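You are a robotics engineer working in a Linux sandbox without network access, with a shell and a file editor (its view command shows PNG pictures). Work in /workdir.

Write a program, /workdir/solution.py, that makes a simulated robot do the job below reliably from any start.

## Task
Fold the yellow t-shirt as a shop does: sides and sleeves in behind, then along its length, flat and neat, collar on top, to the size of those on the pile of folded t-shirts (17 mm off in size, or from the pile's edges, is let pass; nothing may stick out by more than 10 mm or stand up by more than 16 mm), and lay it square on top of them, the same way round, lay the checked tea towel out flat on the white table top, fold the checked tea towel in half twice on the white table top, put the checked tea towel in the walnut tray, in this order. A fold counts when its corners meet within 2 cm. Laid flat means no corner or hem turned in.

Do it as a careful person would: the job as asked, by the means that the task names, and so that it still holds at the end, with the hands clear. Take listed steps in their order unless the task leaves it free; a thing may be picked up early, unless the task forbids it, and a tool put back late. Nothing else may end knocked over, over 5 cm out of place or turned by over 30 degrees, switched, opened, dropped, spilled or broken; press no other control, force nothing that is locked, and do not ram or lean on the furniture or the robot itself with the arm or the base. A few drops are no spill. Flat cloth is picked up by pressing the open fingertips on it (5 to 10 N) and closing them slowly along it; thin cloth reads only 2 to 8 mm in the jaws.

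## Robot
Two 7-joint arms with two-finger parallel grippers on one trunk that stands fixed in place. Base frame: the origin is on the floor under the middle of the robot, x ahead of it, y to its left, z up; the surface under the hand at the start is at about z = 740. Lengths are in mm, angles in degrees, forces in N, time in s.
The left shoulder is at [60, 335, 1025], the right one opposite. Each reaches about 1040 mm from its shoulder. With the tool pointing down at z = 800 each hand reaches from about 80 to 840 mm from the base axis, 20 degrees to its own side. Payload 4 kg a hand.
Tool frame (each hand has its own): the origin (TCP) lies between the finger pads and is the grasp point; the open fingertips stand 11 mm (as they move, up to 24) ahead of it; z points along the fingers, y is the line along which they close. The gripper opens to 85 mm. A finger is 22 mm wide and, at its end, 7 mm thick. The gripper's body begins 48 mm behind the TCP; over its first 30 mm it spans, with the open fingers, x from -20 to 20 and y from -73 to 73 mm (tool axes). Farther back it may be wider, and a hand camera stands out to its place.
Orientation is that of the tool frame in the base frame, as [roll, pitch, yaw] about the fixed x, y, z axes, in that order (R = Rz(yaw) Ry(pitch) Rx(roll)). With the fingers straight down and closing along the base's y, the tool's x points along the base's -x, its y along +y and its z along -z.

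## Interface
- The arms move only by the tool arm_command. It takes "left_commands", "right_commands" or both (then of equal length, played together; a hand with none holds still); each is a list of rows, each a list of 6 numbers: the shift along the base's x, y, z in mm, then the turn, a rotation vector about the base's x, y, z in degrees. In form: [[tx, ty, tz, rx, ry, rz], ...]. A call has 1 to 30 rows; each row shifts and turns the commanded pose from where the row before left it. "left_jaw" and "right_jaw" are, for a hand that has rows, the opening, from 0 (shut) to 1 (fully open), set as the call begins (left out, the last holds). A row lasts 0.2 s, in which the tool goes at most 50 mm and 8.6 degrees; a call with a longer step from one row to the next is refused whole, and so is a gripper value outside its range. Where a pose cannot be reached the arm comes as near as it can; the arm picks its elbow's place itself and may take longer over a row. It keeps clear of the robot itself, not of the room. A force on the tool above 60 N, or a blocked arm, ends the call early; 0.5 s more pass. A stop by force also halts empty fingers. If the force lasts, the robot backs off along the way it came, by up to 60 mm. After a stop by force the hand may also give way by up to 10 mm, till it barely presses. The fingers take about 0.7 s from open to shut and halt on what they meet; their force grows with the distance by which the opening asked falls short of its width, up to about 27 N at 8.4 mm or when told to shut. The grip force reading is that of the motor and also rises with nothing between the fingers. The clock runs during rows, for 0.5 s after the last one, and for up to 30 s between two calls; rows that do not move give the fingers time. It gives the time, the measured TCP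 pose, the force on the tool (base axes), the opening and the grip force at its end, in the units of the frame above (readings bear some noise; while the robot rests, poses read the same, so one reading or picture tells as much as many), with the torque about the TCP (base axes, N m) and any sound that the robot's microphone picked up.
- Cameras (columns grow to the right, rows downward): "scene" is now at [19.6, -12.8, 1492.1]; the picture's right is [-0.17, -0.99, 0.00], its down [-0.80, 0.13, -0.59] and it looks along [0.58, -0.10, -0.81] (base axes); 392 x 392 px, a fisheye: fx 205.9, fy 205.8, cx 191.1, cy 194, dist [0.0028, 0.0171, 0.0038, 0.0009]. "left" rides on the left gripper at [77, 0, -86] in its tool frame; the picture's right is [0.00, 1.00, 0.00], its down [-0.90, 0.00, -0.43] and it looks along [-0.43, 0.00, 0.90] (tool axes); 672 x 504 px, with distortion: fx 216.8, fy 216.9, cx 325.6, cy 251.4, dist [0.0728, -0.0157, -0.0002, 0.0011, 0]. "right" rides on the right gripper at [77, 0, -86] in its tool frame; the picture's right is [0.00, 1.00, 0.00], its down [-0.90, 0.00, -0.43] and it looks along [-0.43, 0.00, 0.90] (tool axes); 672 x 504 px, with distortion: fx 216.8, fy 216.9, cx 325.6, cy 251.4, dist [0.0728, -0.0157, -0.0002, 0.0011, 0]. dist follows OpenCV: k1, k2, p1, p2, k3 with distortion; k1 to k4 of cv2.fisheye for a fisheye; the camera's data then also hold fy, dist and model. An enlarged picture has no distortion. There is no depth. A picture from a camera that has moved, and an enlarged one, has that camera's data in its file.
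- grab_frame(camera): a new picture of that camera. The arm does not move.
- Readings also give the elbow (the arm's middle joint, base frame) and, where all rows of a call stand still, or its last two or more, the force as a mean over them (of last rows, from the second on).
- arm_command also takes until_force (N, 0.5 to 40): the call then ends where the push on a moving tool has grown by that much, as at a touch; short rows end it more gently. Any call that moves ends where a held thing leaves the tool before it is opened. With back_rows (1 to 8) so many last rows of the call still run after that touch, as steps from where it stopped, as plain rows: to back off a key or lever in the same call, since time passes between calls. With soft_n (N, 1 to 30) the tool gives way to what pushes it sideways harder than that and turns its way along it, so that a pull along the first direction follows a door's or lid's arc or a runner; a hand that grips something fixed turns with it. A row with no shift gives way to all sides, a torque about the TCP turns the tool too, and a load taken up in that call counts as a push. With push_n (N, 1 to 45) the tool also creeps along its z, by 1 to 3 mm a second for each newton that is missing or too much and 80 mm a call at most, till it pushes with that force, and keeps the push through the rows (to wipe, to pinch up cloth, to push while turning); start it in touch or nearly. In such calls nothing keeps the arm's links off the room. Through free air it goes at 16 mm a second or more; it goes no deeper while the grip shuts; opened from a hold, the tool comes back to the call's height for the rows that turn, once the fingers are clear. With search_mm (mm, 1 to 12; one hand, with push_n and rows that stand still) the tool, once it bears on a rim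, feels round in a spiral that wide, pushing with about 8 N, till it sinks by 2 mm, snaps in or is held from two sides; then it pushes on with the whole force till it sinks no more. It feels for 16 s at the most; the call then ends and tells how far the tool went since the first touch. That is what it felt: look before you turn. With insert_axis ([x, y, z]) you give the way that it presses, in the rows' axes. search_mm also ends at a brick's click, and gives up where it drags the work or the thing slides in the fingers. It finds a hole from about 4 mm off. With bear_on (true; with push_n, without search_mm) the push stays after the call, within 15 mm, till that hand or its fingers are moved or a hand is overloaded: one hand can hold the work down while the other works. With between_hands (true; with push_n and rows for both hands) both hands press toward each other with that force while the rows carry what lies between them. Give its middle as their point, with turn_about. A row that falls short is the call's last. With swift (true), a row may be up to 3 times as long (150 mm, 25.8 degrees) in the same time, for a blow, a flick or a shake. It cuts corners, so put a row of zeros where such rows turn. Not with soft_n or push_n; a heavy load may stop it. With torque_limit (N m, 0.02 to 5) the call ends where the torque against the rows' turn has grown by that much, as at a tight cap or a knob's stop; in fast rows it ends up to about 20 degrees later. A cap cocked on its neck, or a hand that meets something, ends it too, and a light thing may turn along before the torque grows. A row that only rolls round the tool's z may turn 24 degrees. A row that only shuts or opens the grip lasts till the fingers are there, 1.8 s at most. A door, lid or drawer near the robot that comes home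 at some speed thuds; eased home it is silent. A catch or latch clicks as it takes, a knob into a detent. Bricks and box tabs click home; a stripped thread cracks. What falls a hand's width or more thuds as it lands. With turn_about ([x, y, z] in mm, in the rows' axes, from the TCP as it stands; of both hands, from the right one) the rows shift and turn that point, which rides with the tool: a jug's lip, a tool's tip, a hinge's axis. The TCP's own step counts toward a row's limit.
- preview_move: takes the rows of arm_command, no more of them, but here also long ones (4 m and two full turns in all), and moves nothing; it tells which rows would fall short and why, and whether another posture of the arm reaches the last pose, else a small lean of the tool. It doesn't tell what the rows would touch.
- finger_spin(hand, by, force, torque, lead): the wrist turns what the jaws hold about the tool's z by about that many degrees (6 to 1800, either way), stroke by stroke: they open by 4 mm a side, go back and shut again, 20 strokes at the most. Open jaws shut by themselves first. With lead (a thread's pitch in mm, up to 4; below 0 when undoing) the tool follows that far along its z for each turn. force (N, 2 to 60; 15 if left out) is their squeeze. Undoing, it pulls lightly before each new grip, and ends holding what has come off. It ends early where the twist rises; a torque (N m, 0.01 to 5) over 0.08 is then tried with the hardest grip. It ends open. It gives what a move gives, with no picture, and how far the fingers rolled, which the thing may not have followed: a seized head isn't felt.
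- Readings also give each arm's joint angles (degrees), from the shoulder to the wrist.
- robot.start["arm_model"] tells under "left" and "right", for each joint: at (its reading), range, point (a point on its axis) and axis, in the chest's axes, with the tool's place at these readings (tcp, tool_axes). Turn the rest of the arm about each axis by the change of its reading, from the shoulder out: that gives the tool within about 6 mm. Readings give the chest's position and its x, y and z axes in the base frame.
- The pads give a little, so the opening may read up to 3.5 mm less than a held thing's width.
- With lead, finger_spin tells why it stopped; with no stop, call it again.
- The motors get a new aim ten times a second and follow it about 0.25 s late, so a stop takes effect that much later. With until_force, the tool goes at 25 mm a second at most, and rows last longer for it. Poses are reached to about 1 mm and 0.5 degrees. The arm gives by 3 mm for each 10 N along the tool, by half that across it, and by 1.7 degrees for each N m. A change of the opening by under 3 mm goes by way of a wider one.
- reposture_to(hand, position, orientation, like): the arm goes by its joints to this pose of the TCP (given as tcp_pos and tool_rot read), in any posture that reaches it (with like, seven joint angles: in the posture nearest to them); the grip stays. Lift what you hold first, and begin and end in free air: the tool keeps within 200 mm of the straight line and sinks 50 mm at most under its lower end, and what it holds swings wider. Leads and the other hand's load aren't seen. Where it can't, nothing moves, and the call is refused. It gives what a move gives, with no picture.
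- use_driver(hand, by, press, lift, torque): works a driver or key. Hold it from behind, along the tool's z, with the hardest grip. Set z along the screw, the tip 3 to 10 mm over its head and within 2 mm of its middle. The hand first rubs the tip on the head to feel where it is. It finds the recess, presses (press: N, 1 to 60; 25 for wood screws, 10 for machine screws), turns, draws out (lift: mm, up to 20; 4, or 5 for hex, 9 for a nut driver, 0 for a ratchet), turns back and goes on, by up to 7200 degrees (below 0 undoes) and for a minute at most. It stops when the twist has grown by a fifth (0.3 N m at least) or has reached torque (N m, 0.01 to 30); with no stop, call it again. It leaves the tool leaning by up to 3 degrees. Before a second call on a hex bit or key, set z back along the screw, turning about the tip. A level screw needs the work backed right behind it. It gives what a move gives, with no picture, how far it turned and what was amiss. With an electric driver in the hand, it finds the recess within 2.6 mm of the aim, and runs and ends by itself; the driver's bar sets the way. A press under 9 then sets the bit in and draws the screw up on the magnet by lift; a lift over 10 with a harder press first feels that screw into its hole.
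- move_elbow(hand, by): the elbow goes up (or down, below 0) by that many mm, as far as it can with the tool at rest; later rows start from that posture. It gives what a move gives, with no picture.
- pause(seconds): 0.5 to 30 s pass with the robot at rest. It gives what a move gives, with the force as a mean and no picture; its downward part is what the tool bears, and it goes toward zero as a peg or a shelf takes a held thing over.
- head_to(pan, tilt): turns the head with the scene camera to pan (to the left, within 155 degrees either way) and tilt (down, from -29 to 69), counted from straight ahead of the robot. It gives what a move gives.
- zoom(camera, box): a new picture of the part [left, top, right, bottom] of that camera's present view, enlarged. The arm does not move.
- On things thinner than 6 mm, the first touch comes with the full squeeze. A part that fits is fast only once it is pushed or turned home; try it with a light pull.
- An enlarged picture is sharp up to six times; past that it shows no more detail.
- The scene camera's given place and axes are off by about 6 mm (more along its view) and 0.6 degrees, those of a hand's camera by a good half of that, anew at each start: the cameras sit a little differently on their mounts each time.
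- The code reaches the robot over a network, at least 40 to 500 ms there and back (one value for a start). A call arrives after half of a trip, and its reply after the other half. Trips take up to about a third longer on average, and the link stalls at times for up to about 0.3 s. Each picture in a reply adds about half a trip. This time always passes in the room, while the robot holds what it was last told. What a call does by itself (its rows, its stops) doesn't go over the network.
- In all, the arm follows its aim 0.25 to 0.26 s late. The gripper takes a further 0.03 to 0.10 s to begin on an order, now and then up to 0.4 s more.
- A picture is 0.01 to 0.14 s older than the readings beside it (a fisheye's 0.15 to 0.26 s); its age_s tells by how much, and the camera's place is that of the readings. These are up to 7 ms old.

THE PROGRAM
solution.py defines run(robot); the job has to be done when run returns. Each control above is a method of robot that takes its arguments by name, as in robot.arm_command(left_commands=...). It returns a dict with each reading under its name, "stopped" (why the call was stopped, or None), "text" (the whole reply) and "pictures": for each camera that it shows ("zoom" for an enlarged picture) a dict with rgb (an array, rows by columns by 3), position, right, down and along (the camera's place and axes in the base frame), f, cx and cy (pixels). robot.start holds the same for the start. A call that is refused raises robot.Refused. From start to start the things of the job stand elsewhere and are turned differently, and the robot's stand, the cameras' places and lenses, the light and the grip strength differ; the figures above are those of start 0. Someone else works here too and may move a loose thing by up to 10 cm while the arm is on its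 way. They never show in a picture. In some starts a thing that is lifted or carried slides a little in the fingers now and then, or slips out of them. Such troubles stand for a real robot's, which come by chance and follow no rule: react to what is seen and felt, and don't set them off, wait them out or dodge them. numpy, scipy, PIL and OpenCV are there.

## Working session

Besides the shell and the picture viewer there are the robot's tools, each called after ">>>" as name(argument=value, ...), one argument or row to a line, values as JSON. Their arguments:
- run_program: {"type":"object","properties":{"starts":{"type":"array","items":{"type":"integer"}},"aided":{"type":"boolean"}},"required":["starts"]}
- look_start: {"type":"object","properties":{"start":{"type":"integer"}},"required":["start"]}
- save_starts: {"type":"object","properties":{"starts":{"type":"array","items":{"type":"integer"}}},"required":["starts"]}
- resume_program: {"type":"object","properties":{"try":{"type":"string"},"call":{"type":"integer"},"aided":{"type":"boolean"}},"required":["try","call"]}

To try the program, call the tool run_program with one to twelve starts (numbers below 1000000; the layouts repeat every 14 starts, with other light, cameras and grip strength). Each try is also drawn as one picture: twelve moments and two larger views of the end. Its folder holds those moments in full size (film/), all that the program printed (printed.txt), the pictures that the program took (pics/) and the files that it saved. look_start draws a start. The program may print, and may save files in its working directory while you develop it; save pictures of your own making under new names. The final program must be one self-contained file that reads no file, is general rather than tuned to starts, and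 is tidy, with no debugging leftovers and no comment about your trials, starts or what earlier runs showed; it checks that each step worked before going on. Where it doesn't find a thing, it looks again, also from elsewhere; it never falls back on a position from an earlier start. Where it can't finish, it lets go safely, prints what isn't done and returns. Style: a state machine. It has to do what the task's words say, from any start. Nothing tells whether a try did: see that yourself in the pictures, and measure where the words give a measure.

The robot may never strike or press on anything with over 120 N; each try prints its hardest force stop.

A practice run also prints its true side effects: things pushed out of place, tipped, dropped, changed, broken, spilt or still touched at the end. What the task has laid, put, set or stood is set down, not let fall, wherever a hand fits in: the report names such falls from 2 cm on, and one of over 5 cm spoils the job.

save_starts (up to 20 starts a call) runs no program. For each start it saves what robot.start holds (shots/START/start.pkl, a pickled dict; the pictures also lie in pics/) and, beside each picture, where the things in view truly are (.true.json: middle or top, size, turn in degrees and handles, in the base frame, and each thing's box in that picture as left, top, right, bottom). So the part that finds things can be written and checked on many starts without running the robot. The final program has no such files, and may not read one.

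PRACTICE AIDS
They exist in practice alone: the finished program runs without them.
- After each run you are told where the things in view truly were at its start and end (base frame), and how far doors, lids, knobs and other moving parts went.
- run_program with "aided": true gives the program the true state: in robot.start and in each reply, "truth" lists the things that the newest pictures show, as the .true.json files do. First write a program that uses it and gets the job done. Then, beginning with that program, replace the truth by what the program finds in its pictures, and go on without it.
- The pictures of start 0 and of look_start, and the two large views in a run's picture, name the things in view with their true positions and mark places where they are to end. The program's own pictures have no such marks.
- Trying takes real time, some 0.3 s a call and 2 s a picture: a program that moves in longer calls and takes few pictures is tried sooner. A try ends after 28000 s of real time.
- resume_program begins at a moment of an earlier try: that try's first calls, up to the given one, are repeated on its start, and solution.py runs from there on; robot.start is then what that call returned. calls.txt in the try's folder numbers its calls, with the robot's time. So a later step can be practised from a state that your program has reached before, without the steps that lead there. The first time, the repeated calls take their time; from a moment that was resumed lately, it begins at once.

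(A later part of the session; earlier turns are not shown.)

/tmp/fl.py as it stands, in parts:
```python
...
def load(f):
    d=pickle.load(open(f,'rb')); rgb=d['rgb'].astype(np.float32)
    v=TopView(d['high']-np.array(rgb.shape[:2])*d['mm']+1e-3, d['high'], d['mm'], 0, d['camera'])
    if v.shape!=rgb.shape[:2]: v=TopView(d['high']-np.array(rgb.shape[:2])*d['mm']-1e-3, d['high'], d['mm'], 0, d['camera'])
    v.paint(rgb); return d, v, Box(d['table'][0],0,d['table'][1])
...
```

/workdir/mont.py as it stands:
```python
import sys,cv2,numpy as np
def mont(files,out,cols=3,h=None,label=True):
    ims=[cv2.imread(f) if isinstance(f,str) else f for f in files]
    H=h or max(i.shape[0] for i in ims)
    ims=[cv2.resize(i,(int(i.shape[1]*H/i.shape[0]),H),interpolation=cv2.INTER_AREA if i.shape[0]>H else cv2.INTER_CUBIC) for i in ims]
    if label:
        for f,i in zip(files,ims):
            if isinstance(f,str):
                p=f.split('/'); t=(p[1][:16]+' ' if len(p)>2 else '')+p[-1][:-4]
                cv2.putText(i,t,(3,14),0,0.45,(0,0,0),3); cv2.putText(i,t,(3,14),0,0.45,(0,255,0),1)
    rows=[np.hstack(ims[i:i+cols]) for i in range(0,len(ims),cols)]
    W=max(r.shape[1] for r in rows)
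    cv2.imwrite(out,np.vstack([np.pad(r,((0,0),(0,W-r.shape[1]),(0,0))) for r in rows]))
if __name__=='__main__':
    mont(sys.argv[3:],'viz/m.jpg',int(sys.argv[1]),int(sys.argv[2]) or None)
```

```bash
cd /workdir && sed -n 331,620p src/g*.py
```

```text
        self.towel = Towel(*self.bench.look("towel"), self.bench.table)
        return self.towel

    def see_folded_towel(self):
        view, mask = self.bench.look("towel")
        self.towel = Towel(view, bright_part(view, mask), self.bench.table, 4)
        return self.towel

    def lies_open(self, least_area, shortfall, corner_loss):
        towel = self.towel
        return (towel.area > least_area * TOWEL_SIZE.prod() and (TOWEL_SIZE - towel.side_lengths()).max() < shortfall
                and towel.corner_losses().max() < corner_loss)

    def needed_shift(self):
        """What takes the open towel wholly onto the table and leaves room for the hands round it."""
        overhang = self.bench.spot(0)[0] - self.towel.border[:, 0].min()
        room, thing = self.bench.room(self.towel.border)
        side = np.sign(self.towel.centre[1] - thing.origin[1])
        return np.array([(2 * overhang + 50) * (overhang > -8), side * (95 - room) * (room < 62)])

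    def spread_towel(self):
        """Choose what the towel needs to lie flat, a short hem in front. Handling curls it, which is allowed for."""
        towel = self.see_towel()
        curl, stroked = min(self.tries["open lift"], 8), self.tries["stroke"]
        flat = (self.lies_open(0.938 - 0.002 * curl, 21 + 1.5 * curl, 12 + curl)
                and towel.bluntness().max() < 9 + curl and abs(towel.skew()) < 20 + curl)
        self.mark(2, flat and self.lies_open(0.93, 28, 17) and self.bench.table.beyond(towel.border).max() < 0)
        if not self.lies_open(*self.WORTH_STROKING[0]):
            return "lift_towel"
        if self.needed_shift().any() and self.may_try("shift", 2):
            return "shift_towel"
        if stroked and self.lies_across():
            return "lift_towel"
        if not stroked or not flat and any(self.lies_open(*limits) for limits in self.WORTH_STROKING[stroked:]):
            return "smooth_towel"
        if not flat or self.tries.pop("side grip", 0):
            return "lift_towel"
        self.folds = 0
        self.slide_towel(self.overhang())
        return "edge_towel"

    def lies_across(self):
        return abs(wrap(self.towel.box.angle, 180)) > 20

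    def lift_towel(self):
        """Lift the towel by a hem if one shows, else by two tips, else by one, and lay it down trailing."""
        towel, tries = self.towel, self.tries
        nearly_open = towel.area > 0.85 * TOWEL_SIZE.prod()
        tries["idle lift"] = 0 if towel.area > 1.04 * self.best_area or nearly_open else tries["idle lift"] + 1
        tries["open lift"] += nearly_open
        tries["stroke"] = tries["shift"] = tries["square"] = 0
        self.best_area = 0 if nearly_open else max(self.best_area, towel.area)
        depth = 21 + 20 * min(tries["idle lift"], 2)
        lifts = self.sound_sides() if nearly_open else self.hems_and_tips() if tries["idle lift"] < 3 else ()
        for (ends, is_hem), slack in itertools.product(lifts, (16, 50)):
            with contextlib.suppress(OutOfReach):
                self.note("lift", is_hem, ends)
                self.last_held = self.bench.lift_and_lay(
                    self.hem_grips(ends) if is_hem else [towel.tip_grip(end, depth) for end in ends],
                    functools.partial(self.towel_bed, is_hem),
                    outward=np.mean(ends, axis=0) - towel.centre, opening=38, release=24,
                    slack=slack if is_hem else 50, wipe=is_hem)
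                return "spread_towel"
        tip = max(towel.tips(), default=0,
                  key=lambda i: towel.corner_likeness(i) + norm(towel.border[i] - towel.centre) / 300
                  - max(0, towel.border[i][0] - 780) / 150)
        self.note("trail", towel.border[tip])
        self.last_held, self.best_area, tries["idle lift"] = np.empty((0, 2)), 0, 0
        self.bench.trail_out(towel.tip_grip(towel.border[tip], 20), 470)
        return "spread_towel"

    def towel_bed(self, by_hem, span):
        """How far the towel hangs from hands this far apart, and where it has room all round: depth, side."""
        length = np.interp(span, [270, 370, 470], [425, 300, 270])
        return length, min(265, length / 2 + (60 if by_hem else 120)), max(20 - self.bench.spot(0)[1], span / 2 - 142)

    def hem_grips(self, ends):
        """Pinches across a hem; after a lift that opened nothing farther in, where they take the top layer alone."""
        along = unit(ends[1] - ends[0])
        inset = (32, 40) if self.tries["idle lift"] else (19, 13)
        return [(end + inset[0] * sign * along + inset[1] * left_of(along), heading(along) + 90)
                for end, sign in zip(ends, (1, -1))]

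    def just_held(self, ends):
        return all((norm(self.last_held - end) < 75).any() for end in ends)

    def sound_sides(self):
        """The sides of a nearly open towel, the soundest first: what is turned in opens when it trails."""
        towel = self.towel
        short = np.maximum(0, (0.98 * TOWEL_SIZE - towel.side_lengths()).ravel())
        flaws = np.maximum(0, towel.corner_losses()) + 0.3 * (short + np.roll(short, 1))
        sides = np.stack([towel.corners, np.roll(towel.corners, -1, axis=0)], axis=1)
        facing_robot = unit(sides.mean(axis=1) - towel.centre)[:, 0] < -0.5
        cost = flaws + np.roll(flaws, -1) + 0.5 * short + 40 * facing_robot + [12, 0, 12, 0]
        cost += [25 * self.just_held(ends) for ends in sides]
        return [(ends, True) for ends in sides[np.argsort(cost)]]

    def hems_and_tips(self):
        """(two points, whether they end a hem) to lift the towel by, most promising first."""
        towel = self.towel
        hems = [(ends, True) for score, *ends in towel.hems() if score > 0.45 and not self.just_held(ends)]
        corner = {tip: towel.corner_likeness(tip) for tip in towel.tips()}
        pairs = []
        for i, j in itertools.combinations(corner, 2):
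            ends = towel.border[[i, j]]
            if norm(ends[0] - ends[1]) > 150 and not self.just_held(ends):
                pairs.append((norm(ends[0] - ends[1]) + 150 * (corner[i] + corner[j]), ends))
        tips = [(ends, False) for score, ends in sorted(pairs, key=lambda pair: -pair[0]) if score > 330]
        return hems[:3] + tips[:2]

    def stroke_side(self, ends, lead_in, overrun):
        """Stroke along a side of the towel, from so far before its ends to so far beyond them."""
        out = unit(ends - ends[::-1])
        inward = left_of(out[1])
        starts = np.array([self.towel.closest(point) for point in ends - lead_in * out]) + 13 * inward
        overruns = np.array([[min(overrun, self.bench.room(end)[0] - 55)] for end in ends])
        if overruns.min() > 0:
            with contextlib.suppress(OutOfReach):
                self.bench.stroke_out(strokes(starts, ends + overruns * out + 4 * inward - starts))
        if abs(out[0, 0]) > 0.5:
            self.arms.withdraw()

    def smooth_towel(self):
        """Stroke along the long hems out over the corners; after that along the hems that fall short."""
        towel = self.towel
        shortfalls = np.maximum(0, (0.985 * TOWEL_SIZE - towel.side_lengths()).ravel())
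        for hem in (0, 2) if self.may_try("stroke", 1) else np.flatnonzero(shortfalls >= min(8, shortfalls.max())):
            self.note("stroke", hem)
            self.stroke_side(towel.corners[[hem, (hem + 1) % 4]], 50 if hem % 2 else 95, 20 + shortfalls[hem] / 2)
        return "spread_towel"

    def shift_towel(self):
        """Draw the open towel along the table by its leading corners."""
        towel, shift = self.towel, self.needed_shift()
        leading = towel.corners[np.argsort(towel.corners @ shift)[2:]]
        self.bench.tug(strokes(leading + 0.2 * (towel.centre - leading), shift))
        return "spread_towel"

    def folded_size(self):
        """How deep and how wide the towel is when it lies ready at the table's edge."""
        length, width = TOWEL_SIZE
        return np.array([(length, width), (width, length / 2), (width / 2, length / 2)][self.folds])

    def overhang(self):
        return (-22, -21, -32)[self.folds]

    def slide_towel(self, depth):
        """Slide the towel till its near end lies along the table's edge at that depth; False if it does already.

        Once folded, that end may droop, so it is reckoned from the far one.
        """
        box, size, quartered = self.towel.box, self.folded_size() - 2, self.folds // 2
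        if self.folds:
            pivot = size[0] / 2
            here = Frame(box.origin, 30 + wrap(box.angle + 90 * quartered - 30, 180))
            here = here.moved(box.size[quartered] / 2 - pivot)
        else:
            pivot = 52
            here = between(self.towel.end(180), 0)[0].moved(pivot)
        goal = Frame((self.bench.spot(depth + pivot)[0], here.origin[1]), 0)
        self.note("beyond", goal.origin[0] - here.origin[0], here.angle * 10)
        if abs(here.angle) < 1.7 and norm(goal.origin - here.origin) < 4.5 + self.tries["slide"]:
            return False
        near, far, aside = 52 - pivot, size[0] - 52 - pivot, size[1] / 2 - 26
        leading = far if goal.origin[0] > here.origin[0] + 3 else near
        points = [(far, aside), (near, -aside)] if here.angle > 45 else [(leading, aside), (leading, -aside)]
        frames = [here.toward(goal, part) for part in np.linspace(0, 1, 2 + round(abs(here.angle) / 15))]
        self.bench.tug([[pose(frame.world(point), 3 + 2.5 * self.folds, frame.angle + 90) for frame in frames]
                        for point in points])
        return True

    def check_fold(self):
        """See that the layers lie on each other: a corner that missed would make the outline larger."""
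        towel = self.see_folded_towel()
        folds = int((towel.area < np.array([0.7, 0.36]) * TOWEL_SIZE.prod()).sum())
        if folds > self.folds:
            del self.tries["side grip"]
        self.folds = folds
        across = folds == 1 and self.lies_across()
        self.best_area, self.last_held = 1.1 * towel.area, towel.end(180 if across else 90)
        size = np.sort(self.folded_size())[::-1]
        excess = bounding_box(towel.border, towel.box.angle).size - size
        self.note("folded?", towel.box.size - size, excess, towel.side_lengths() - size, towel.corner_losses())
        if self.fault(excess.max() > 18 or (towel.box.size - size).min() < -17
                      or self.bench.tray.beyond(towel.border).min() < 0 or self.tries["side grip"] > 2, "towel's fold"):
            return "clear_tray"
        self.mark(3, folds == 2)
        self.slide_towel(20 if across else self.overhang())
        return "edge_towel"

    def side_grips(self):
        """The points before the table's edge at which the towel is taken, left and right; deeper after a miss."""
        edge, depth = Frame(self.bench.spot(-self.EDGE_GRIP), 0), 21 + 5 * self.tries["side grip"]
        self.tries["side grip"] += 1
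        spare = (20, 20 if self.folds else 250)
        return edge.world([[0, self.towel.side(edge, sign, spare)[0][1] - depth * sign] for sign in (1, -1)])

    def tray_goal(self):
        return np.array([self.bench.spot(245)[0], self.towel.centre[1], 90])

    def tray_ready(self):
        tray = self.bench.tray
        return norm(tray.origin - self.tray_goal()[:2]) < 45 and abs(wrap(tray.angle - 90, 180)) < 4

    def edge_towel(self):
        """Slide the folded towel till its near end overhangs the table's edge."""
        self.see_folded_towel()
        if self.slide_towel(self.overhang()):
            return "edge_towel" if self.may_try("slide", 8) else "clear_tray"
        del self.tries["slide"]
        return ("halve_towel", "quarter_towel", "load_tray" if self.tray_ready() else "fetch_tray")[self.folds]

    def halve_towel(self):
        """Turn the overhanging hem over onto the far one, corners onto corners."""
        grips, near, far = self.side_grips(), self.towel.end(180), self.towel.end(0)
        ahead = far[:, 0] + 6 + np.clip(near[:, 0] - grips[:, 0], -10, 4)
        self.bench.fold_over(grips, np.c_[ahead, grips[:, 1] + (far - near)[:, 1].mean() - [1, -1]], ONE_LAYER)
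        return "check_fold"

    def quarter_towel(self):
        """Turn the overhanging end of the halved towel over onto the far one."""
        towel, grips = self.towel, self.side_grips()
        crease = towel.box.origin[0] + (towel.box.size[0] - TOWEL_SIZE[1]) / 2
        slant = towel.side(Frame((0, 0), 0), -1, (15, 15))[0][0] * TOWEL_SIZE[1]
        self.bench.fold_over(grips, np.c_[2 * crease - grips[:, 0] + 2, grips[:, 1] + slant - [4, 2]], TWO_LAYERS)
        return "check_fold"

    def fetch_tray(self):
        """Slide the tray up behind the folded towel."""
        self.bench.see_tray()
        if self.tray_ready():
            return "edge_towel"
        self.bench.slide_tray([self.tray_goal()])
        return "fetch_tray"

    def load_tray(self):
        """Hang the towel from its last fold and lay it on the tray's floor."""
        grips = self.side_grips()
        self.bench.lift_over_rim(grips, grips + self.bench.tray.origin - [68, 0] - grips.mean(axis=0))
        return "check_towel"

    def check_towel(self):
        """See that the towel lies within the tray's rims and is still folded."""
        tray = self.bench.see_tray()
        view, mask = self.bench.look("towel")
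        border = Cloth(view, bright_part(view, mask), TRAY_FLOOR + 3, TRAY_FLOOR + 9).border
        excess = bounding_box(border, fit_box(border).angle).size - TOWEL_SIZE / 2
        self.note("in tray?", tray.beyond(border).max(), excess)
        if self.fault(tray.beyond(border).max() > 0 or excess.max() > 18 or excess.min() < -30, "towel in the tray"):
            return "clear_tray"
        self.mark(4)
        return "return_tray"

    def clear_tray(self):
        """Get a towel that is to be folded anew off the tray."""
        bench, towel = self.bench, self.see_towel()
        self.mark(3, False)
        if bench.tray.beyond(towel.border).min() > 0:
            return "park_tray"
        bench.lift_off(towel, bench.tray, TRAY_HEIGHT)
        self.best_area = 0
        return "clear_tray"

    def return_tray(self):
        bench, home = self.bench, self.tray_home
        tray = bench.see_tray()
        self.note("tray from home", tray.origin - home.origin, wrap(tray.angle - home.angle, 180))
        if norm(tray.origin - home.origin) > 20 or abs(wrap(tray.angle - home.angle, 180)) > 10:
            bench.slide_tray([np.r_[home.origin, home.angle]])
            return "return_tray"
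        self.mark(5)
        return "finished"

    def note(self, *values):
        pass

    def fault(self, found, what):
        if found:
            print(f"The {what} is not neat; doing it again.")
        return found


def run(robot):
    Job(robot).run()
```

```bash
cd /workdir && cat dev/harness.py dev/common.py dev/e12.py dev/e10.py; python3 dev/p.py runs/027* | head -40
```

```text
# ---- development harness
import time, pickle, json, traceback
SH, TW = 'yellow t-shirt', 'checked tea towel'
LOG = open('log.txt', 'a')
def log(*a):
    print(*a, file=LOG, flush=True)
def rnd(v, n=0):
    v = np.round(np.asarray(v, float), n)
    return (v.astype(int) if n == 0 else v).tolist()
class Spy:
    def __init__(s, robot):
        s._r = robot; s.start = robot.start; s.Refused = robot.Refused; s.truth = {}; s.n = 0; s.t0 = time.time()
        s._t(robot.start)
    def _t(s, r):
        for t in r.get('truth') or []: s.truth[t['name']] = t
    def show(s, name):
        t = s.truth.get(name)
        if t: log('   T', name[:6], {k: rnd(t[k], 2 if k == 'lies_open' else 0) for k in ('own_corners', 'neck', 'lies_open', 'top_z', 'corners', 'centre', 'yaw') if k in t})
    def __getattr__(s, name):
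        f = getattr(s._r, name)
        def g(**k):
            t = time.time()
            try: r = f(**k)
            except s.Refused as e:
                log('REFUSED', name, e); raise
            s.n += 1; s._t(r)
            msg = '%d %s real %.1f (%.0f)' % (s.n, name, time.time() - t, time.time() - s.t0)
            if 'left_tcp_pos' in r:
                n = max([len(v) for a, v in k.items() if a.endswith('commands')] + [0])
                msg += ' sim %.1f rows %d %s %s' % (r['time_s'], n, {a: (round(v, 2) if isinstance(v, float) else v) for a, v in k.items() if not isinstance(v, list)} or '', r['stopped'] or '')
                for h in HANDS:
                    if h + '_commands' in k or k.get('hand') == h:
                        msg += '\n      %s %s F%s w%.1f g%.0f q%s' % (h[0], rnd(r[h + '_tcp_pos'], 1), rnd(r.get(h + '_mean force', r[h + '_contact_force']), 1), r[h + '_gripper_width'], r[h + '_finger_force'], rnd(r[h + '_joint angles']))
                for l in r['text'].split('\n'):
                    if not l.startswith(('left_', 'right_', 'time_s', 'chest', 'head', 'left joints', 'right joints', 'stopped')): msg += '\n     !! ' + l
            elif name == 'preview_move': msg += ' ' + r['text']
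            for c, p in r['pictures'].items():
                cv2.imwrite('c%03d_%s.png' % (s.n, k.get('camera', c)), p['rgb'][:, :, ::-1])
                json.dump({a: (np.asarray(v).tolist()) for a, v in p.items() if a != 'rgb'}, open('c%03d_%s.json' % (s.n, k.get('camera', c)), 'w'))
            log(msg)
            return r
        return g
SHIRT_XY = [(770,341),(789,308),(799,521),(796,297),(786,136),(809,328),(794,323),(778,440),(787,250),(785,367),(787,184),(773,509),(780,293),(793,504)]
def start_number():
    import os, re
    return int(re.search(r'start(\d+)', os.getcwd()).group(1))
def start_number():
    import os, re
    return int(re.search(r'start(\d+)', os.getcwd()).group(1))
class DevBench(Bench):
    name = SH; k = 0
    def hung(self, span):
        log('SPAN', round(span))
    def held(self):
        p = np.array([self.arms.measured(h)[0] for h in HANDS if self.arms.holds(h)])
        self.keep(self.eye.picture(np.vstack([p + [120, 160, 0], p - [120, 160, 0], np.c_[p[:, :2], [740] * len(p)]])).data['rgb'][:, :, ::-1], 'held')
    def keep(self, im, tag):
        self.k += 1; cv2.imwrite('v%02d_%s_%s.jpg' % (self.k, self.state, tag), im); log('PIC', self.k, 'call', self.arms.robot.n); self.arms.robot.show(self.name)
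    def dump(self, v, name):
        im = np.clip(v.rgb[:, :, ::-1] * 160, 0, 255).astype(np.uint8).copy()
        H = max(im.shape[:2] + (360,)); im = np.pad(im, ((0, H - im.shape[0]), (0, H - im.shape[1]), (0, 0)))
        self.keep(im, name); P = self.pile
        pickle.dump(dict(high=v.high, mm=v.mm, camera=v.camera, rgb=v.rgb.astype(np.float16), table=(self.table.origin, self.table.size), truth=self.arms.robot.truth.get(self.name), all=self.arms.robot.truth, pile=(P.origin, P.angle, P.size)), open('v%02d_%s_%s.pkl' % (self.k, self.state, name), 'wb'))
    def look(self, name):
        self.name = SH if name == 'shirt' else TW
        v, m = super().look(name); self.dump(v, name)
        return v, m
    def top(self, xy, z=260, hand=None):
        hand = hand or ('left' if xy[1] > 0 else 'right')
        self.arms.move({hand: pose(np.array(xy) + [-30, 0], z, 0, (25, 0))}, jaws={hand: 85}, rest=1)
        self.keep(self.arms.call('zoom', camera=hand, box=[190, 130, 460, 350])['pictures']['zoom']['rgb'][:, :, ::-1], 'top')
Bench = DevBench
class Stop(Exception): pass
class DevJob(Job):
    LENIENT = ('packet', 'towel fold', 'towel in the tray'); REAL_LIMIT = 3300
    def __init__(self, robot):
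        super().__init__(robot)
        for name in self.STATES: setattr(self, name, self.traced(name, getattr(self, name)))
    def traced(self, name, f):
        def g():
            R = self.arms.robot; log('STATE', name, 'call', R.n, 'sim', self.arms.reading['time_s'], 'real', round(time.time() - R.t0)); self.bench.state = name
            if time.time() - R.t0 > self.REAL_LIMIT: raise Stop('time ' + name)
            try: return f()
            except Setback as e: log('SETBACK', name, e); raise
        return g
    def note(self, *v): log('NOTE', *[x if isinstance(x, (str, bool)) else rnd(x) for x in v])
    def fault(self, found, what):
        if found: log('FAULT', what)
        return found and what not in self.LENIENT
def run(robot):
    robot = Spy(robot)
    try: exp(robot)
    except Exception: log(traceback.format_exc()); print(traceback.format_exc().split('\n')[-2][-100:])
class TowelJob(DevJob):
    LENIENT = ('packet', 'towel in the tray')
    def see_towel(self):
        t = super().see_towel(); self.res(t); return t
    def see_folded_towel(self):
        t = super().see_folded_towel(); self.res(t); return t
    def res(self, t=None):
        if TW not in self.arms.robot.truth: return
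        T = self.arms.robot.truth[TW]; c = np.array(T['own_corners']) - [0, 0, 740]; st = self.bench.state
        head = ['RES', st[:7], 'p%d' % self.bench.k, 'c%d' % self.arms.robot.n, T['lies_open'], 'top', round(T['top_z'] - 740)]
        if st == 'spread_towel':
            more = []
            if t.area > 0.85 * TOWEL_SIZE.prod(): more = ['sides', rnd(norm(c - np.roll(c, -1, 0)) - [294, 436, 294, 436]), 'z', rnd(c[:, 2]), 'D', round(norm(c[0] - c[2]) - norm(c[1] - c[3])), 'vis', round(100 * t.area / TOWEL_SIZE.prod()), rnd((t.side_lengths() - TOWEL_SIZE).ravel()), rnd(t.corner_losses()), 'D', round(t.skew())]
            log(*head, *more)
        elif T['lies_open'] > 0.36: log(*head, rnd(c[0] - c[3]), rnd(c[1] - c[2]), 'x', rnd(np.sort(c[:, 0])[:2]), 'z', rnd(c[:, 2]))
        else: log(*head, 'rel', rnd(c - np.r_[c.mean(0)[:2], 0]), 'MAX', round(norm(c[:, None] - c).max()), 'mean', rnd(c.mean(0)[:2]))
    def check_towel(self):
        r = super().check_towel(); self.res(); self.bench.top(self.bench.tray.origin, 170); return r
class J(TowelJob):
    REAL_LIMIT = 5400; LENIENT = ('folded shirt', 'towel in the tray')
    def check_shirt(self):
        r = super().check_shirt(); self.bench.top(self.bench.pile.origin, 230); return r
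def exp(robot):
    J(robot).run()
class J(TowelJob):
    REAL_LIMIT = 2100; LENIENT = ('folded shirt', 'towel in the tray')
    def return_tray(self): raise Stop('end')
    def check_shirt(self):
        r = super().check_shirt(); self.bench.top(self.bench.pile.origin, 230); return r
def exp(robot):
    j = J(robot)
    if start_number() % 14 in (7, 11, 2, 13): j.survey(); j.packet_offset = (1, 0, 0); j.run('park_tray')
    else: j.run()
027_start266  strip [439,185] [181,177] 3 4 
   crease x[-89,90] y[-107,-111] sh x[-90,90] y[87,105] neck [-6,105] hem y[82,73] top 31 end top 31 vis [8,0] [[-12,4],[-7,-3]] 4 1 0
027_start267  strip [434,179] [176,169] 2 3 
   crease x[-83,95] y[-110,-109] sh x[-87,95] y[102,101] neck [-2,108] hem y[72,69] top 33 end top 33 vis [6,-2] [[-7,-8],[-12,-4]] 1 2 0
027_start268  strip [442,187] [183,169] 5 4 
   crease x[-90,85] y[-111,-116] sh x[-92,92] y[91,95] neck [-6,97] hem y[73,69] top 30 end top 30 vis [-1,1] [[2,4],[-7,-5]] 4 3 0
027_start269  strip [441,186] [179,171] 3 7 
   crease x[-74,89] y[-111,-113] sh x[-85,87] y[89,109] neck [3,104] hem y[85,67] top 31 end top 30 vis [6,-4] [[-14,-2],[-8,1]] 2 1 0
027_start270  strip [436,187] [178,178] 4 3 
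   crease x[-77,99] y[-112,-107] sh x[-92,101] y[91,94] neck [4,102] hem y[83,66] top 30 end top 30 vis [1,0] [[-8,-5],[-4,6]] 3 2 0
027_start271  strip [443,194] [179,180] 5 6 
   crease x[-82,92] y[-111,-116] sh x[-96,89] y[92,99] neck [-10,101] hem y[86,69] top 30 end top 30 vis [7,-2] [[-9,0],[-6,-2]] 3 2 0
027_start272  strip [433,180] [178,156] 4 6 
   crease x[-82,87] y[-110,-109] sh x[-80,96] y[103,98] neck [4,110] hem y[74,71] top 34 end top 34 vis [8,-4] [[-10,-2],[-17,-5]] 2 2 0
027_start273  strip [442,197] [195,158] 6 10 
   crease x[-90,95] y[-101,-97] sh x[-65,87] y[114,101] neck [-10,107] hem y[93,82] top 45 end top 45 vis [0,-4] [[-10,-2],[-8,-1]] 6 5 0
027_start274  strip [439,177] [168,167] 4 3 
   crease x[-82,87] y[-107,-110] sh x[-90,88] y[95,106] neck [-7,106] hem y[89,73] top 28 end top 28 vis [7,-4] [[-9,-12],[-17,-3]] 2 3 0
027_start275  strip [431,187] [181,179] 6 3 
   crease x[-91,93] y[-110,-109] sh x[-101,100] y[96,95] neck [-8,111] hem y[80,64] top 31 end top 30 vis [10,-5] [[-8,7],[-10,2]] 3 2 0
027_start276  strip [439,184] [176,178] 3 3 
   crease x[-83,99] y[-114,-108] sh x[-92,92] y[94,101] neck [-5,103] hem y[83,66] top 30 end top 30 vis [6,-5] [[-10,-5],[-5,2]] 3 2 0
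027_start278  strip [438,188] [183,177] 4 7 
   crease x[-75,92] y[-114,-115] sh x[-89,102] y[89,100] neck [6,105] hem y[82,68] top 31 end top 31 vis [4,-3] [[-7,-8],[-2,8]] 1 1 0
```

```bash
cd /workdir && python3 /tmp/q2.py halve 'runs/027*'; python3 /tmp/q2.py quarter 'runs/027*'; cat /tmp/q2.py; cat dev/p.py
```

```text
027_start266 err [4, 2, 2] far moved [1, 2] near [332, -10] | err [-2, -2, 3] far moved [0, -1] near [335, -11] |
027_start268 err [12, -1, 3] far moved [-2, 1] near [330, -8] | err [12, -2, 3] far moved [-5, -3] near [333, -6] |
027_start269 err [-1, 2, 4] far moved [0, 2] near [328, -1] | err [1, -1, 1] far moved [3, -2] near [331, -7] |
027_start270 err [-5, 1, 12] far moved [4, 0] near [331, -6] | err [1, -2, 14] far moved [1, -1] near [333, -7] |
027_start271 err [-11, -9, 12] far moved [5, 1] near [341, -18] | err [2, 0, 8] far moved [7, -3] near [339, -17] |
027_start272 err [-5, 3, 1] far moved [1, 0] near [324, 2] | err [-3, -1, 13] far moved [1, -1] near [332, -10] |
027_start273 err [1, 2, 7] far moved [3, 1] near [331, -8] | err [0, 3, 4] far moved [0, -3] near [330, -5] |
027_start274 err [-4, 4, 14] far moved [-2, 0] near [333, -8] | err [2, 3, 2] far moved [-2, -3] near [330, -9] |
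027_start275 err [0, 4, 1] far moved [0, 1] near [329, -3] | err [2, -1, 5] far moved [5, 1] near [334, -12] |
027_start276 err [3, -2, 7] far moved [-1, 2] near [331, -6] | err [2, -4, 1] far moved [-2, -2] near [332, -8] |
027_start278 err [10, -1, 5] far moved [0, 3] near [328, -1] | err [2, -8, -1] far moved [0, -1] near [332, -9] |
027_start266 err [-13, -6, 11] far moved [3, 0] near [335, -8] | err [-3, 5, 2] far moved [3, 0] near [325, -4] |
027_start268 err [3, -4, 6] far moved [-3, -3] near [336, -6] | err [7, -1, 2] far moved [-3, -3] near [333, -4] |
027_start269 err [11, 4, 7] far moved [-8, -5] near [337, -11] | err [9, 3, 2] far moved [-6, -6] near [331, -2] |
027_start270 err [2, 4, 15] far moved [2, 1] near [330, 2] | err [0, -3, 2] far moved [4, -2] near [329, 16] |
027_start271 err [12, 7, 8] far moved [-7, -4] near [330, 4] | err [22, -8, -4] far moved [-7, -3] near [329, 10] |
027_start272 err [9, 0, 11] far moved [-5, -4] near [332, -8] | err [6, -3, 0] far moved [-4, -6] near [327, 9] |
027_start273 err [4, -3, 11] far moved [3, 0] near [332, -12] | err [3, -2, 4] far moved [2, 1] near [330, -4] |
027_start274 err [14, 8, 8] far moved [-6, -4] near [328, -4] | err [7, 1, 1] far moved [-3, -7] near [331, -1] |
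027_start275 err [4, 6, 11] far moved [-2, -2] near [337, -12] | err [5, 4, 3] far moved [-2, -2] near [329, -2] |
027_start276 err [-9, -6, 7] far moved [3, 1] near [335, -6] | err [-1, -4, 3] far moved [2, 1] near [330, -3] |
027_start278 err [-2, -4, 2] far moved [6, 1] near [329, -1] | err [-17, -15, 3] far moved [7, 2] near [336, 0] |
import glob, ast, sys, numpy as np
for d in sorted(sum((glob.glob(a) for a in sys.argv[2:]), [])):
    L = open(d + '/log.txt').read().split('\n')
    for i, l in enumerate(L):
        if l.startswith('STATE ' + sys.argv[1]):
            c = np.array(ast.literal_eval([x for x in L[:i] if x.startswith('   T checke')][-1][12:])['own_corners'])
            k = [k for k, x in enumerate(L[i:]) if x.startswith('RES')]
            if not k or any('SETBACK' in x for x in L[i:i + k[0]]): continue
            e = np.array(ast.literal_eval([x for x in L[i:i + k[0]] if x.startswith('   T checke')][-1][12:])['own_corners'])
            mate = [1, 0, 3, 2] if sys.argv[1][0] == 'q' else [3, 2, 1, 0]; o = sorted(np.argsort(c[:, 0])[:2], key=lambda j: -c[j, 1] if sys.argv[1][0] == 'h' else c[j, 2])
            print(d[-12:], *['err %s far moved %s near %s |' % ((e[j] - e[mate[j]]).tolist(), (e - c)[mate[j], :2].tolist(), (c[j] - [0, 0, 740])[[0, 2]].tolist()) for j in o])
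import sys, glob, pickle, numpy as np, re
for d in sys.argv[1:]:
    L = open(d + '/log.txt').read()
    v = re.search(r'VARIANT (.{0,40})', L); out = [d[5:], v.group(1) if v and '{' not in v.group(1) else '']
    fs = sorted(glob.glob(d + '/v*_check_shirt_shirt.pkl')) + sorted(glob.glob(d + '/v*_return_pile_shirt.pkl'))[-1:]
    for m in re.findall(r'NOTE strip \[.*?\] \S+ (.*)', L)[-1:]: out.append('strip ' + m.replace(', ', ','))
    for f in fs:
        A = pickle.load(open(f, 'rb'))['all']
        if not A: continue
        s = A['yellow t-shirt']; p = A['folded blue t-shirt']
        a = np.radians(p['yaw']); R = np.array([[np.cos(a), np.sin(a)], [-np.sin(a), np.cos(a)]])
        if 'return' in f: out.append('end top %d' % (s['top_z'] - 782)); continue
        loc = lambda q: (np.array(q)[..., :2] - p['centre'][:2]) @ R.T
        c = loc(s['corners']); c = c[np.argsort(c[:, 1])]; lo = c[:2][np.argsort(c[:2, 0])]; hi = c[2:][np.argsort(c[2:, 0])]
        r = lambda x: np.round(x).astype(int).tolist()
        out.append(f"\n   crease x{r(lo[:,0])} y{r(lo[:,1])} sh x{r(hi[:,0])} y{r(hi[:,1])} neck {r(loc(s['neck']))} hem y{r(loc(s['own_corners'])[:2,1])} top {s['top_z']-782:.0f}".replace(', ', ','))
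    out += ['vis ' + m.replace(', ', ',') for m in re.findall(r'NOTE packet (.*)', L)]
    print(*out)
```

```bash
cd /workdir && python3 - <<'E'
import glob,pickle,numpy as np
for d in sorted(glob.glob('runs/027*')):
    f=sorted(glob.glob(d+'/v*_check_shirt_shirt.pkl'))
    if not f: continue
    A=pickle.load(open(f[0],'rb'))['all']
    s=A['yellow t-shirt']
    if d.endswith('266'): print(s); print(A['folded blue t-shirt']); print(A.keys())
    print(d[-3:], {k:s[k] for k in s if k in('size','yaw','lies_open')}, A['folded blue t-shirt']['yaw'], np.round(np.array(s['centre'])-A['folded blue t-shirt']['centre']))
E
ls runs/027_start266 | head -60; ls runs/027_start266/film
```

```text
{'name': 'yellow t-shirt', 'centre': [491.0, -179.0, 793.0], 'corners': [[394.0, -84.0, 790.0], [402.0, -278.0, 801.0], [581.0, -276.0, 796.0], [573.0, -60.0, 798.0]], 'top_z': 813.0, 'own_corners': [[434.0, -88.0, 790.0], [515.0, -94.0, 788.0], [446.0, -135.0, 793.0], [525.0, -157.0, 789.0]], 'lies_open': 0.29, 'neck': [477.0, -63.0, 783.0]}
{'name': 'folded blue t-shirt', 'centre': [487.0, -168.0, 771.0], 'size': [189.0, 229.0, 21.0], 'yaw': 2.0, 'tilt': 0, 'foot_top_z': [761.0, 782.0]}
dict_keys(['yellow t-shirt', 'checked tea towel', 'white table top', 'linen tray', 'walnut tray', 'nylon collar', 'long brass spacer', 'domed nut', 'thumb nut', 'grind wheel', 'iron bridge', 'burr spindle', 'coil spring', 'pin block', 'folded blue t-shirt', 'folded green t-shirt'])
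266 {'lies_open': 0.29} 2.0 [  4. -11.  22.]
267 {'lies_open': 0.29} 1.0 [  4. -11.  22.]
268 {'lies_open': 0.29} 9.0 [  4. -15.  22.]
269 {'lies_open': 0.29} 2.0 [ 8. -9. 22.]
270 {'lies_open': 0.3} 1.0 [  7. -13.  21.]
271 {'lies_open': 0.3} 9.0 [  6. -11.  22.]
272 {'lies_open': 0.27} 1.0 [ 3. -9. 23.]
273 {'lies_open': 0.28} 4.0 [ 8. -8. 25.]
274 {'lies_open': 0.28} 2.0 [ 3. -8. 22.]
275 {'lies_open': 0.3} 7.0 [ 2. -8. 22.]
276 {'lies_open': 0.3} 1.0 [  7. -11.  21.]
278 {'lies_open': 0.29} 1.0 [ 10. -12.  21.]
c002_scene.json
c002_scene.png
c006_scene.json
c006_scene.png
c007_scene.json
c007_scene.png
c009_scene.json
c009_scene.png
c010_scene.json
c010_scene.png
c012_scene.json
c012_scene.png
c013_scene.json
c013_scene.png
c014_scene.json
c014_scene.png
c015_scene.json
c015_scene.png
c022_scene.json
c022_scene.png
c023_scene.json
c023_scene.png
c024_scene.json
c024_scene.png
c025_scene.json
c025_scene.png
c034_scene.json
c034_scene.png
c035_scene.json
c035_scene.png
c036_scene.json
c036_scene.png
c037_scene.json
c037_scene.png
c038_scene.json
c038_scene.png
c048_scene.json
c048_scene.png
c049_scene.json
c049_scene.png
c050_scene.json
c050_scene.png
c064_scene.json
c064_scene.png
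c065_scene.json
c065_scene.png
c066_scene.json
c066_scene.png
c067_scene.json
c067_scene.png
c068_scene.json
c068_scene.png
c081_scene.json
c081_scene.png
c082_scene.json
c082_scene.png
c083_scene.json
c083_scene.png
c084_scene.json
c084_scene.png
00_0s.png
01_23s.png
02_60s.png
03_88s.png
04_125s.png
05_161s.png
06_238s.png
07_302s.png
08_422s.png
09_522s.png
10_683s.png
11_744s.png
```

```bash
cd /workdir && python3 mont.py 4 400 runs/027*/v*check_shirt_top.jpg
```

```text
(no output)
```

View /workdir/viz/m.jpg

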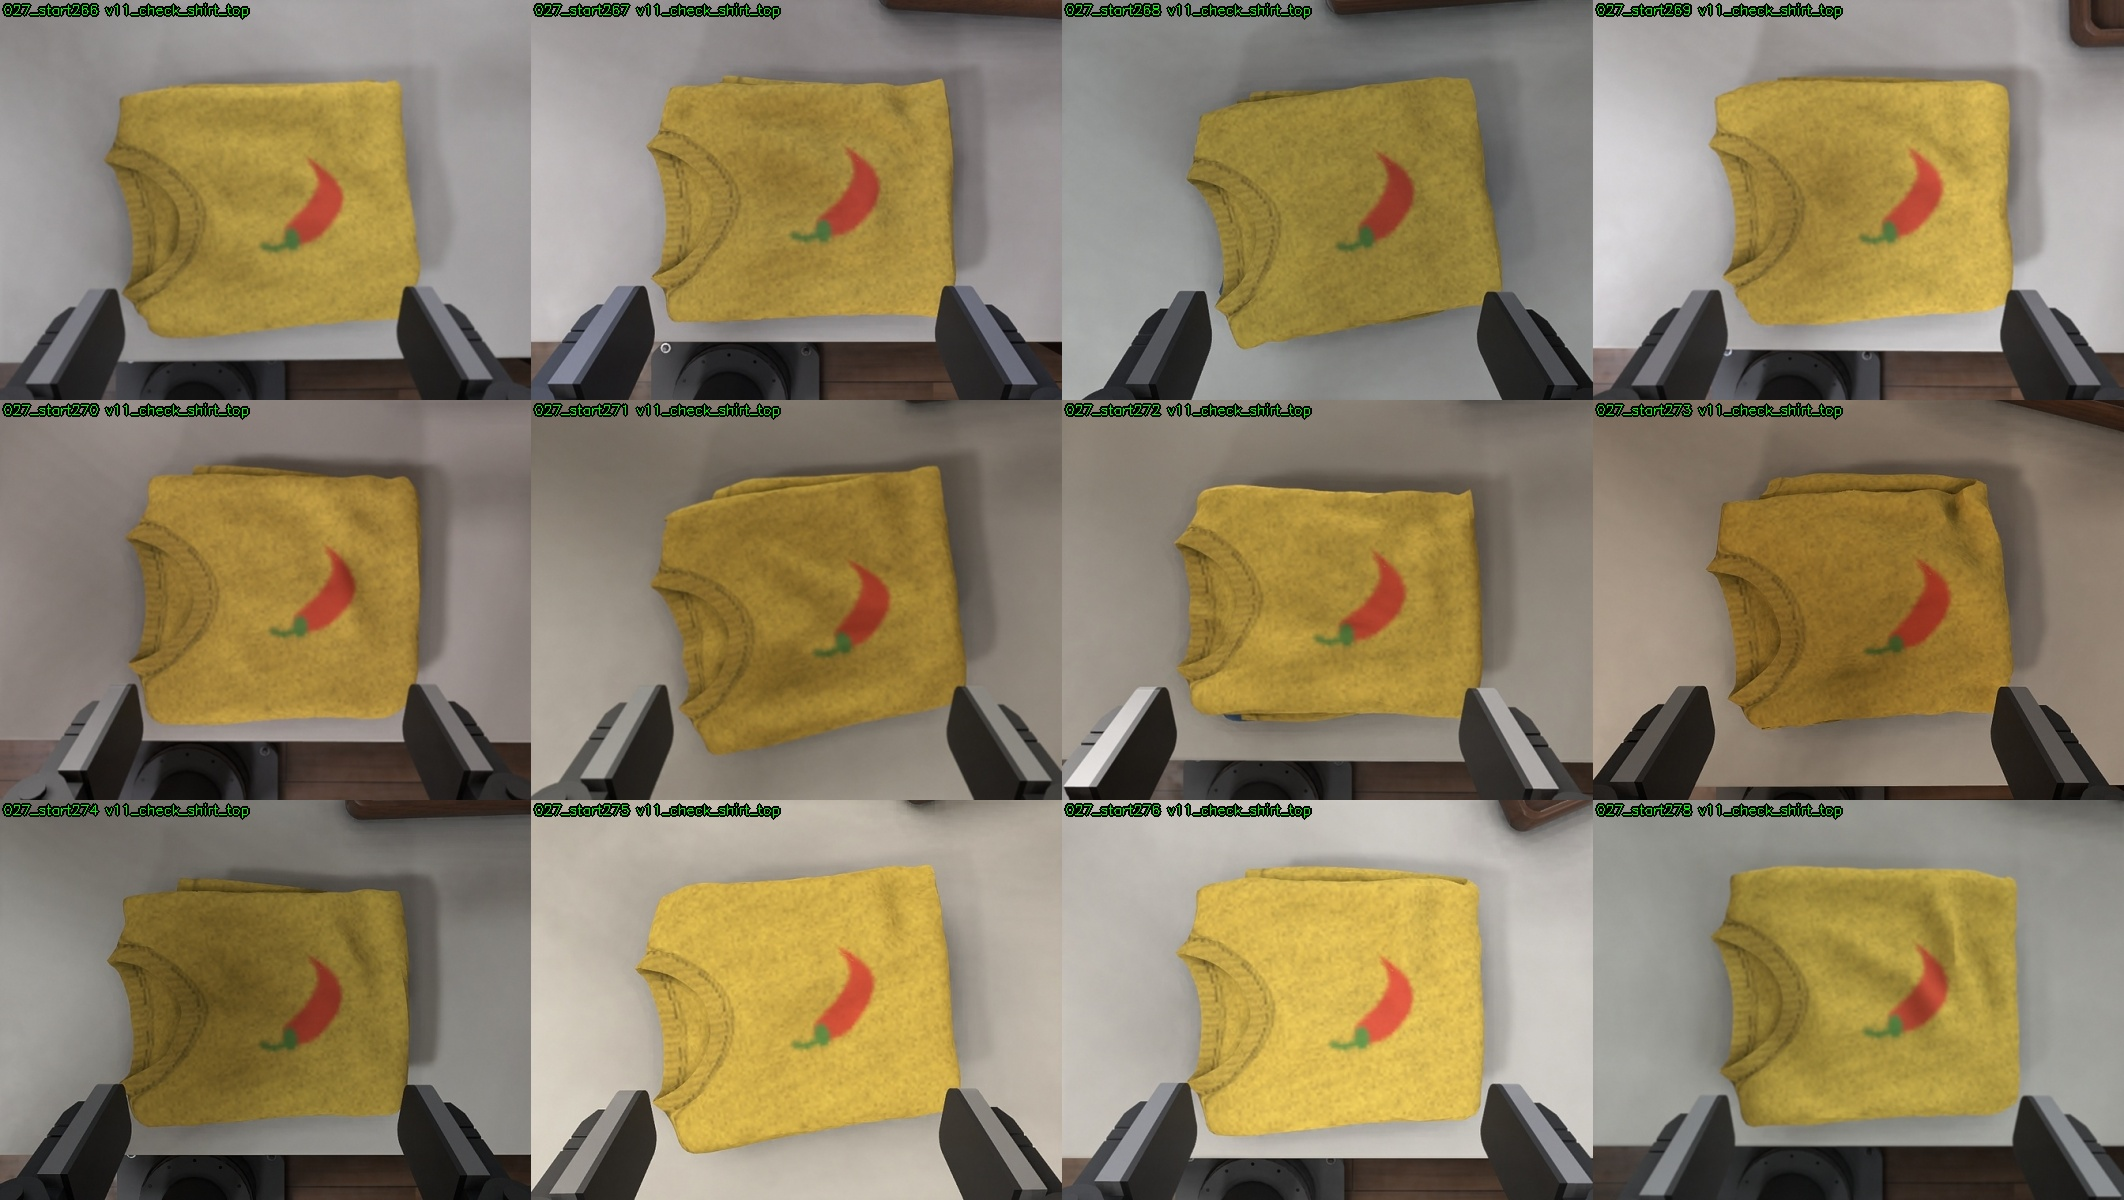

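```bash
cd /workdir && for d in runs/027*; do echo ${d: -3} $(grep -h "NOTE pile \[" $d/log.txt | tail -1) $(grep -h "NOTE strip" $d/log.txt | tail -1) $(grep -h "NOTE first side" $d/log.txt | tail -1); done; cat /tmp/st.py; python3 mont.py 4 480 $(for d in runs/027*; do ls $d/v*fetch_pile_shirt.jpg | tail -1; done)
```

```text
266 NOTE pile [-1, -3] 4 NOTE strip [490, 179] 89 [439, 185] [181, 177] 3 4 NOTE first side [91, 84] 3 [441, 346] 110928
267 NOTE pile [1, 4] 3 NOTE strip [483, 173] 89 [434, 179] [176, 169] 2 3 NOTE first side [91, 83] 3 [436, 341] 109754
268 NOTE pile [1, 2] 4 NOTE strip [520, 169] 96 [442, 187] [183, 169] 5 4 NOTE first side [89, 81] 6 [441, 337] 108907
269 NOTE pile [-2, 1] 3 NOTE strip [480, 180] 90 [441, 186] [179, 171] 3 7 NOTE first side [91, 88] 2 [443, 340] 113193
270 NOTE pile [-1, 2] 3 NOTE strip [484, 152] 89 [436, 187] [178, 178] 4 3 NOTE first side [88, 76] 5 [435, 343] 109235
271 NOTE pile [2, 5] 4 NOTE strip [513, 170] 96 [443, 194] [179, 180] 5 6 NOTE first side [84, 78] 9 [442, 340] 107500
272 NOTE pile [2, 1] 3 NOTE strip [495, 172] 89 [433, 180] [178, 156] 4 6 NOTE first side [92, 79] 3 [433, 350] 110082
273 NOTE pile [1, 8] 2 NOTE strip [501, 185] 93 [442, 197] [195, 158] 6 10 NOTE first side [82, 82] 3 [440, 333] 106901
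274 NOTE pile [1, 2] 3 NOTE strip [487, 177] 90 [439, 177] [168, 167] 4 3 NOTE first side [90, 81] 6 [445, 350] 113879
275 NOTE pile [3, 3] 4 NOTE strip [509, 171] 94 [431, 187] [181, 179] 6 3 NOTE first side [93, 78] 4 [434, 335] 106559
276 NOTE pile [0, -4] 2 NOTE strip [483, 159] 90 [439, 184] [176, 178] 3 3 NOTE first side [92, 83] 4 [441, 340] 110492
278 NOTE pile [2, 2] 3 NOTE strip [484, 174] 89 [438, 188] [183, 177] 4 7 NOTE first side [91, 78] 6 [438, 350] 110238
import sys; sys.path.insert(0,'/tmp')
from fl import *
I=lambda a: np.round(a).astype(int).tolist()
Ls=[];Rs=[]
for r in sorted(glob.glob('/workdir/'+sys.argv[1])):
    fs=sorted(glob.glob(r+'/v*fetch_pile_shirt.pkl'))
    if not fs: continue
    d,v,tb=load(fs[-1]); s=Shirt(v,shirt_mask(v,tb),0,10); b=s.folded_box(Frame((0,0),90)); loc=b.local(s.border)
    xs=np.array([-195,-130,-65,0,65,130,175]); e=np.array([[loc[abs(loc[:,0]-x)<5,1].max(),loc[abs(loc[:,0]-x)<5,1].min()] for x in xs])
    T=d['truth']; Ls.append(e[:,0]); Rs.append(-e[:,1])
    fs1=re.findall(r'NOTE first side (\[.*?\] \d+)',open(r+'/log.txt').read())[-1]
    print(r[-3:], 'near',I(e[:,0]),'far',I(-e[:,1]),'neck',I(b.local(T['neck'][:2])[1]),'own',I(b.local(np.array(T['own_corners'])[:,:2])[:,1]),'top',round(T['top_z']-740),'ang',round(b.angle),fs1)
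print(I(np.mean(Ls,0)),I(np.mean(Rs,0)),I(np.mean(Ls,0)+np.mean(Rs,0)),I(np.std(np.array(Ls)+Rs,0)))
```

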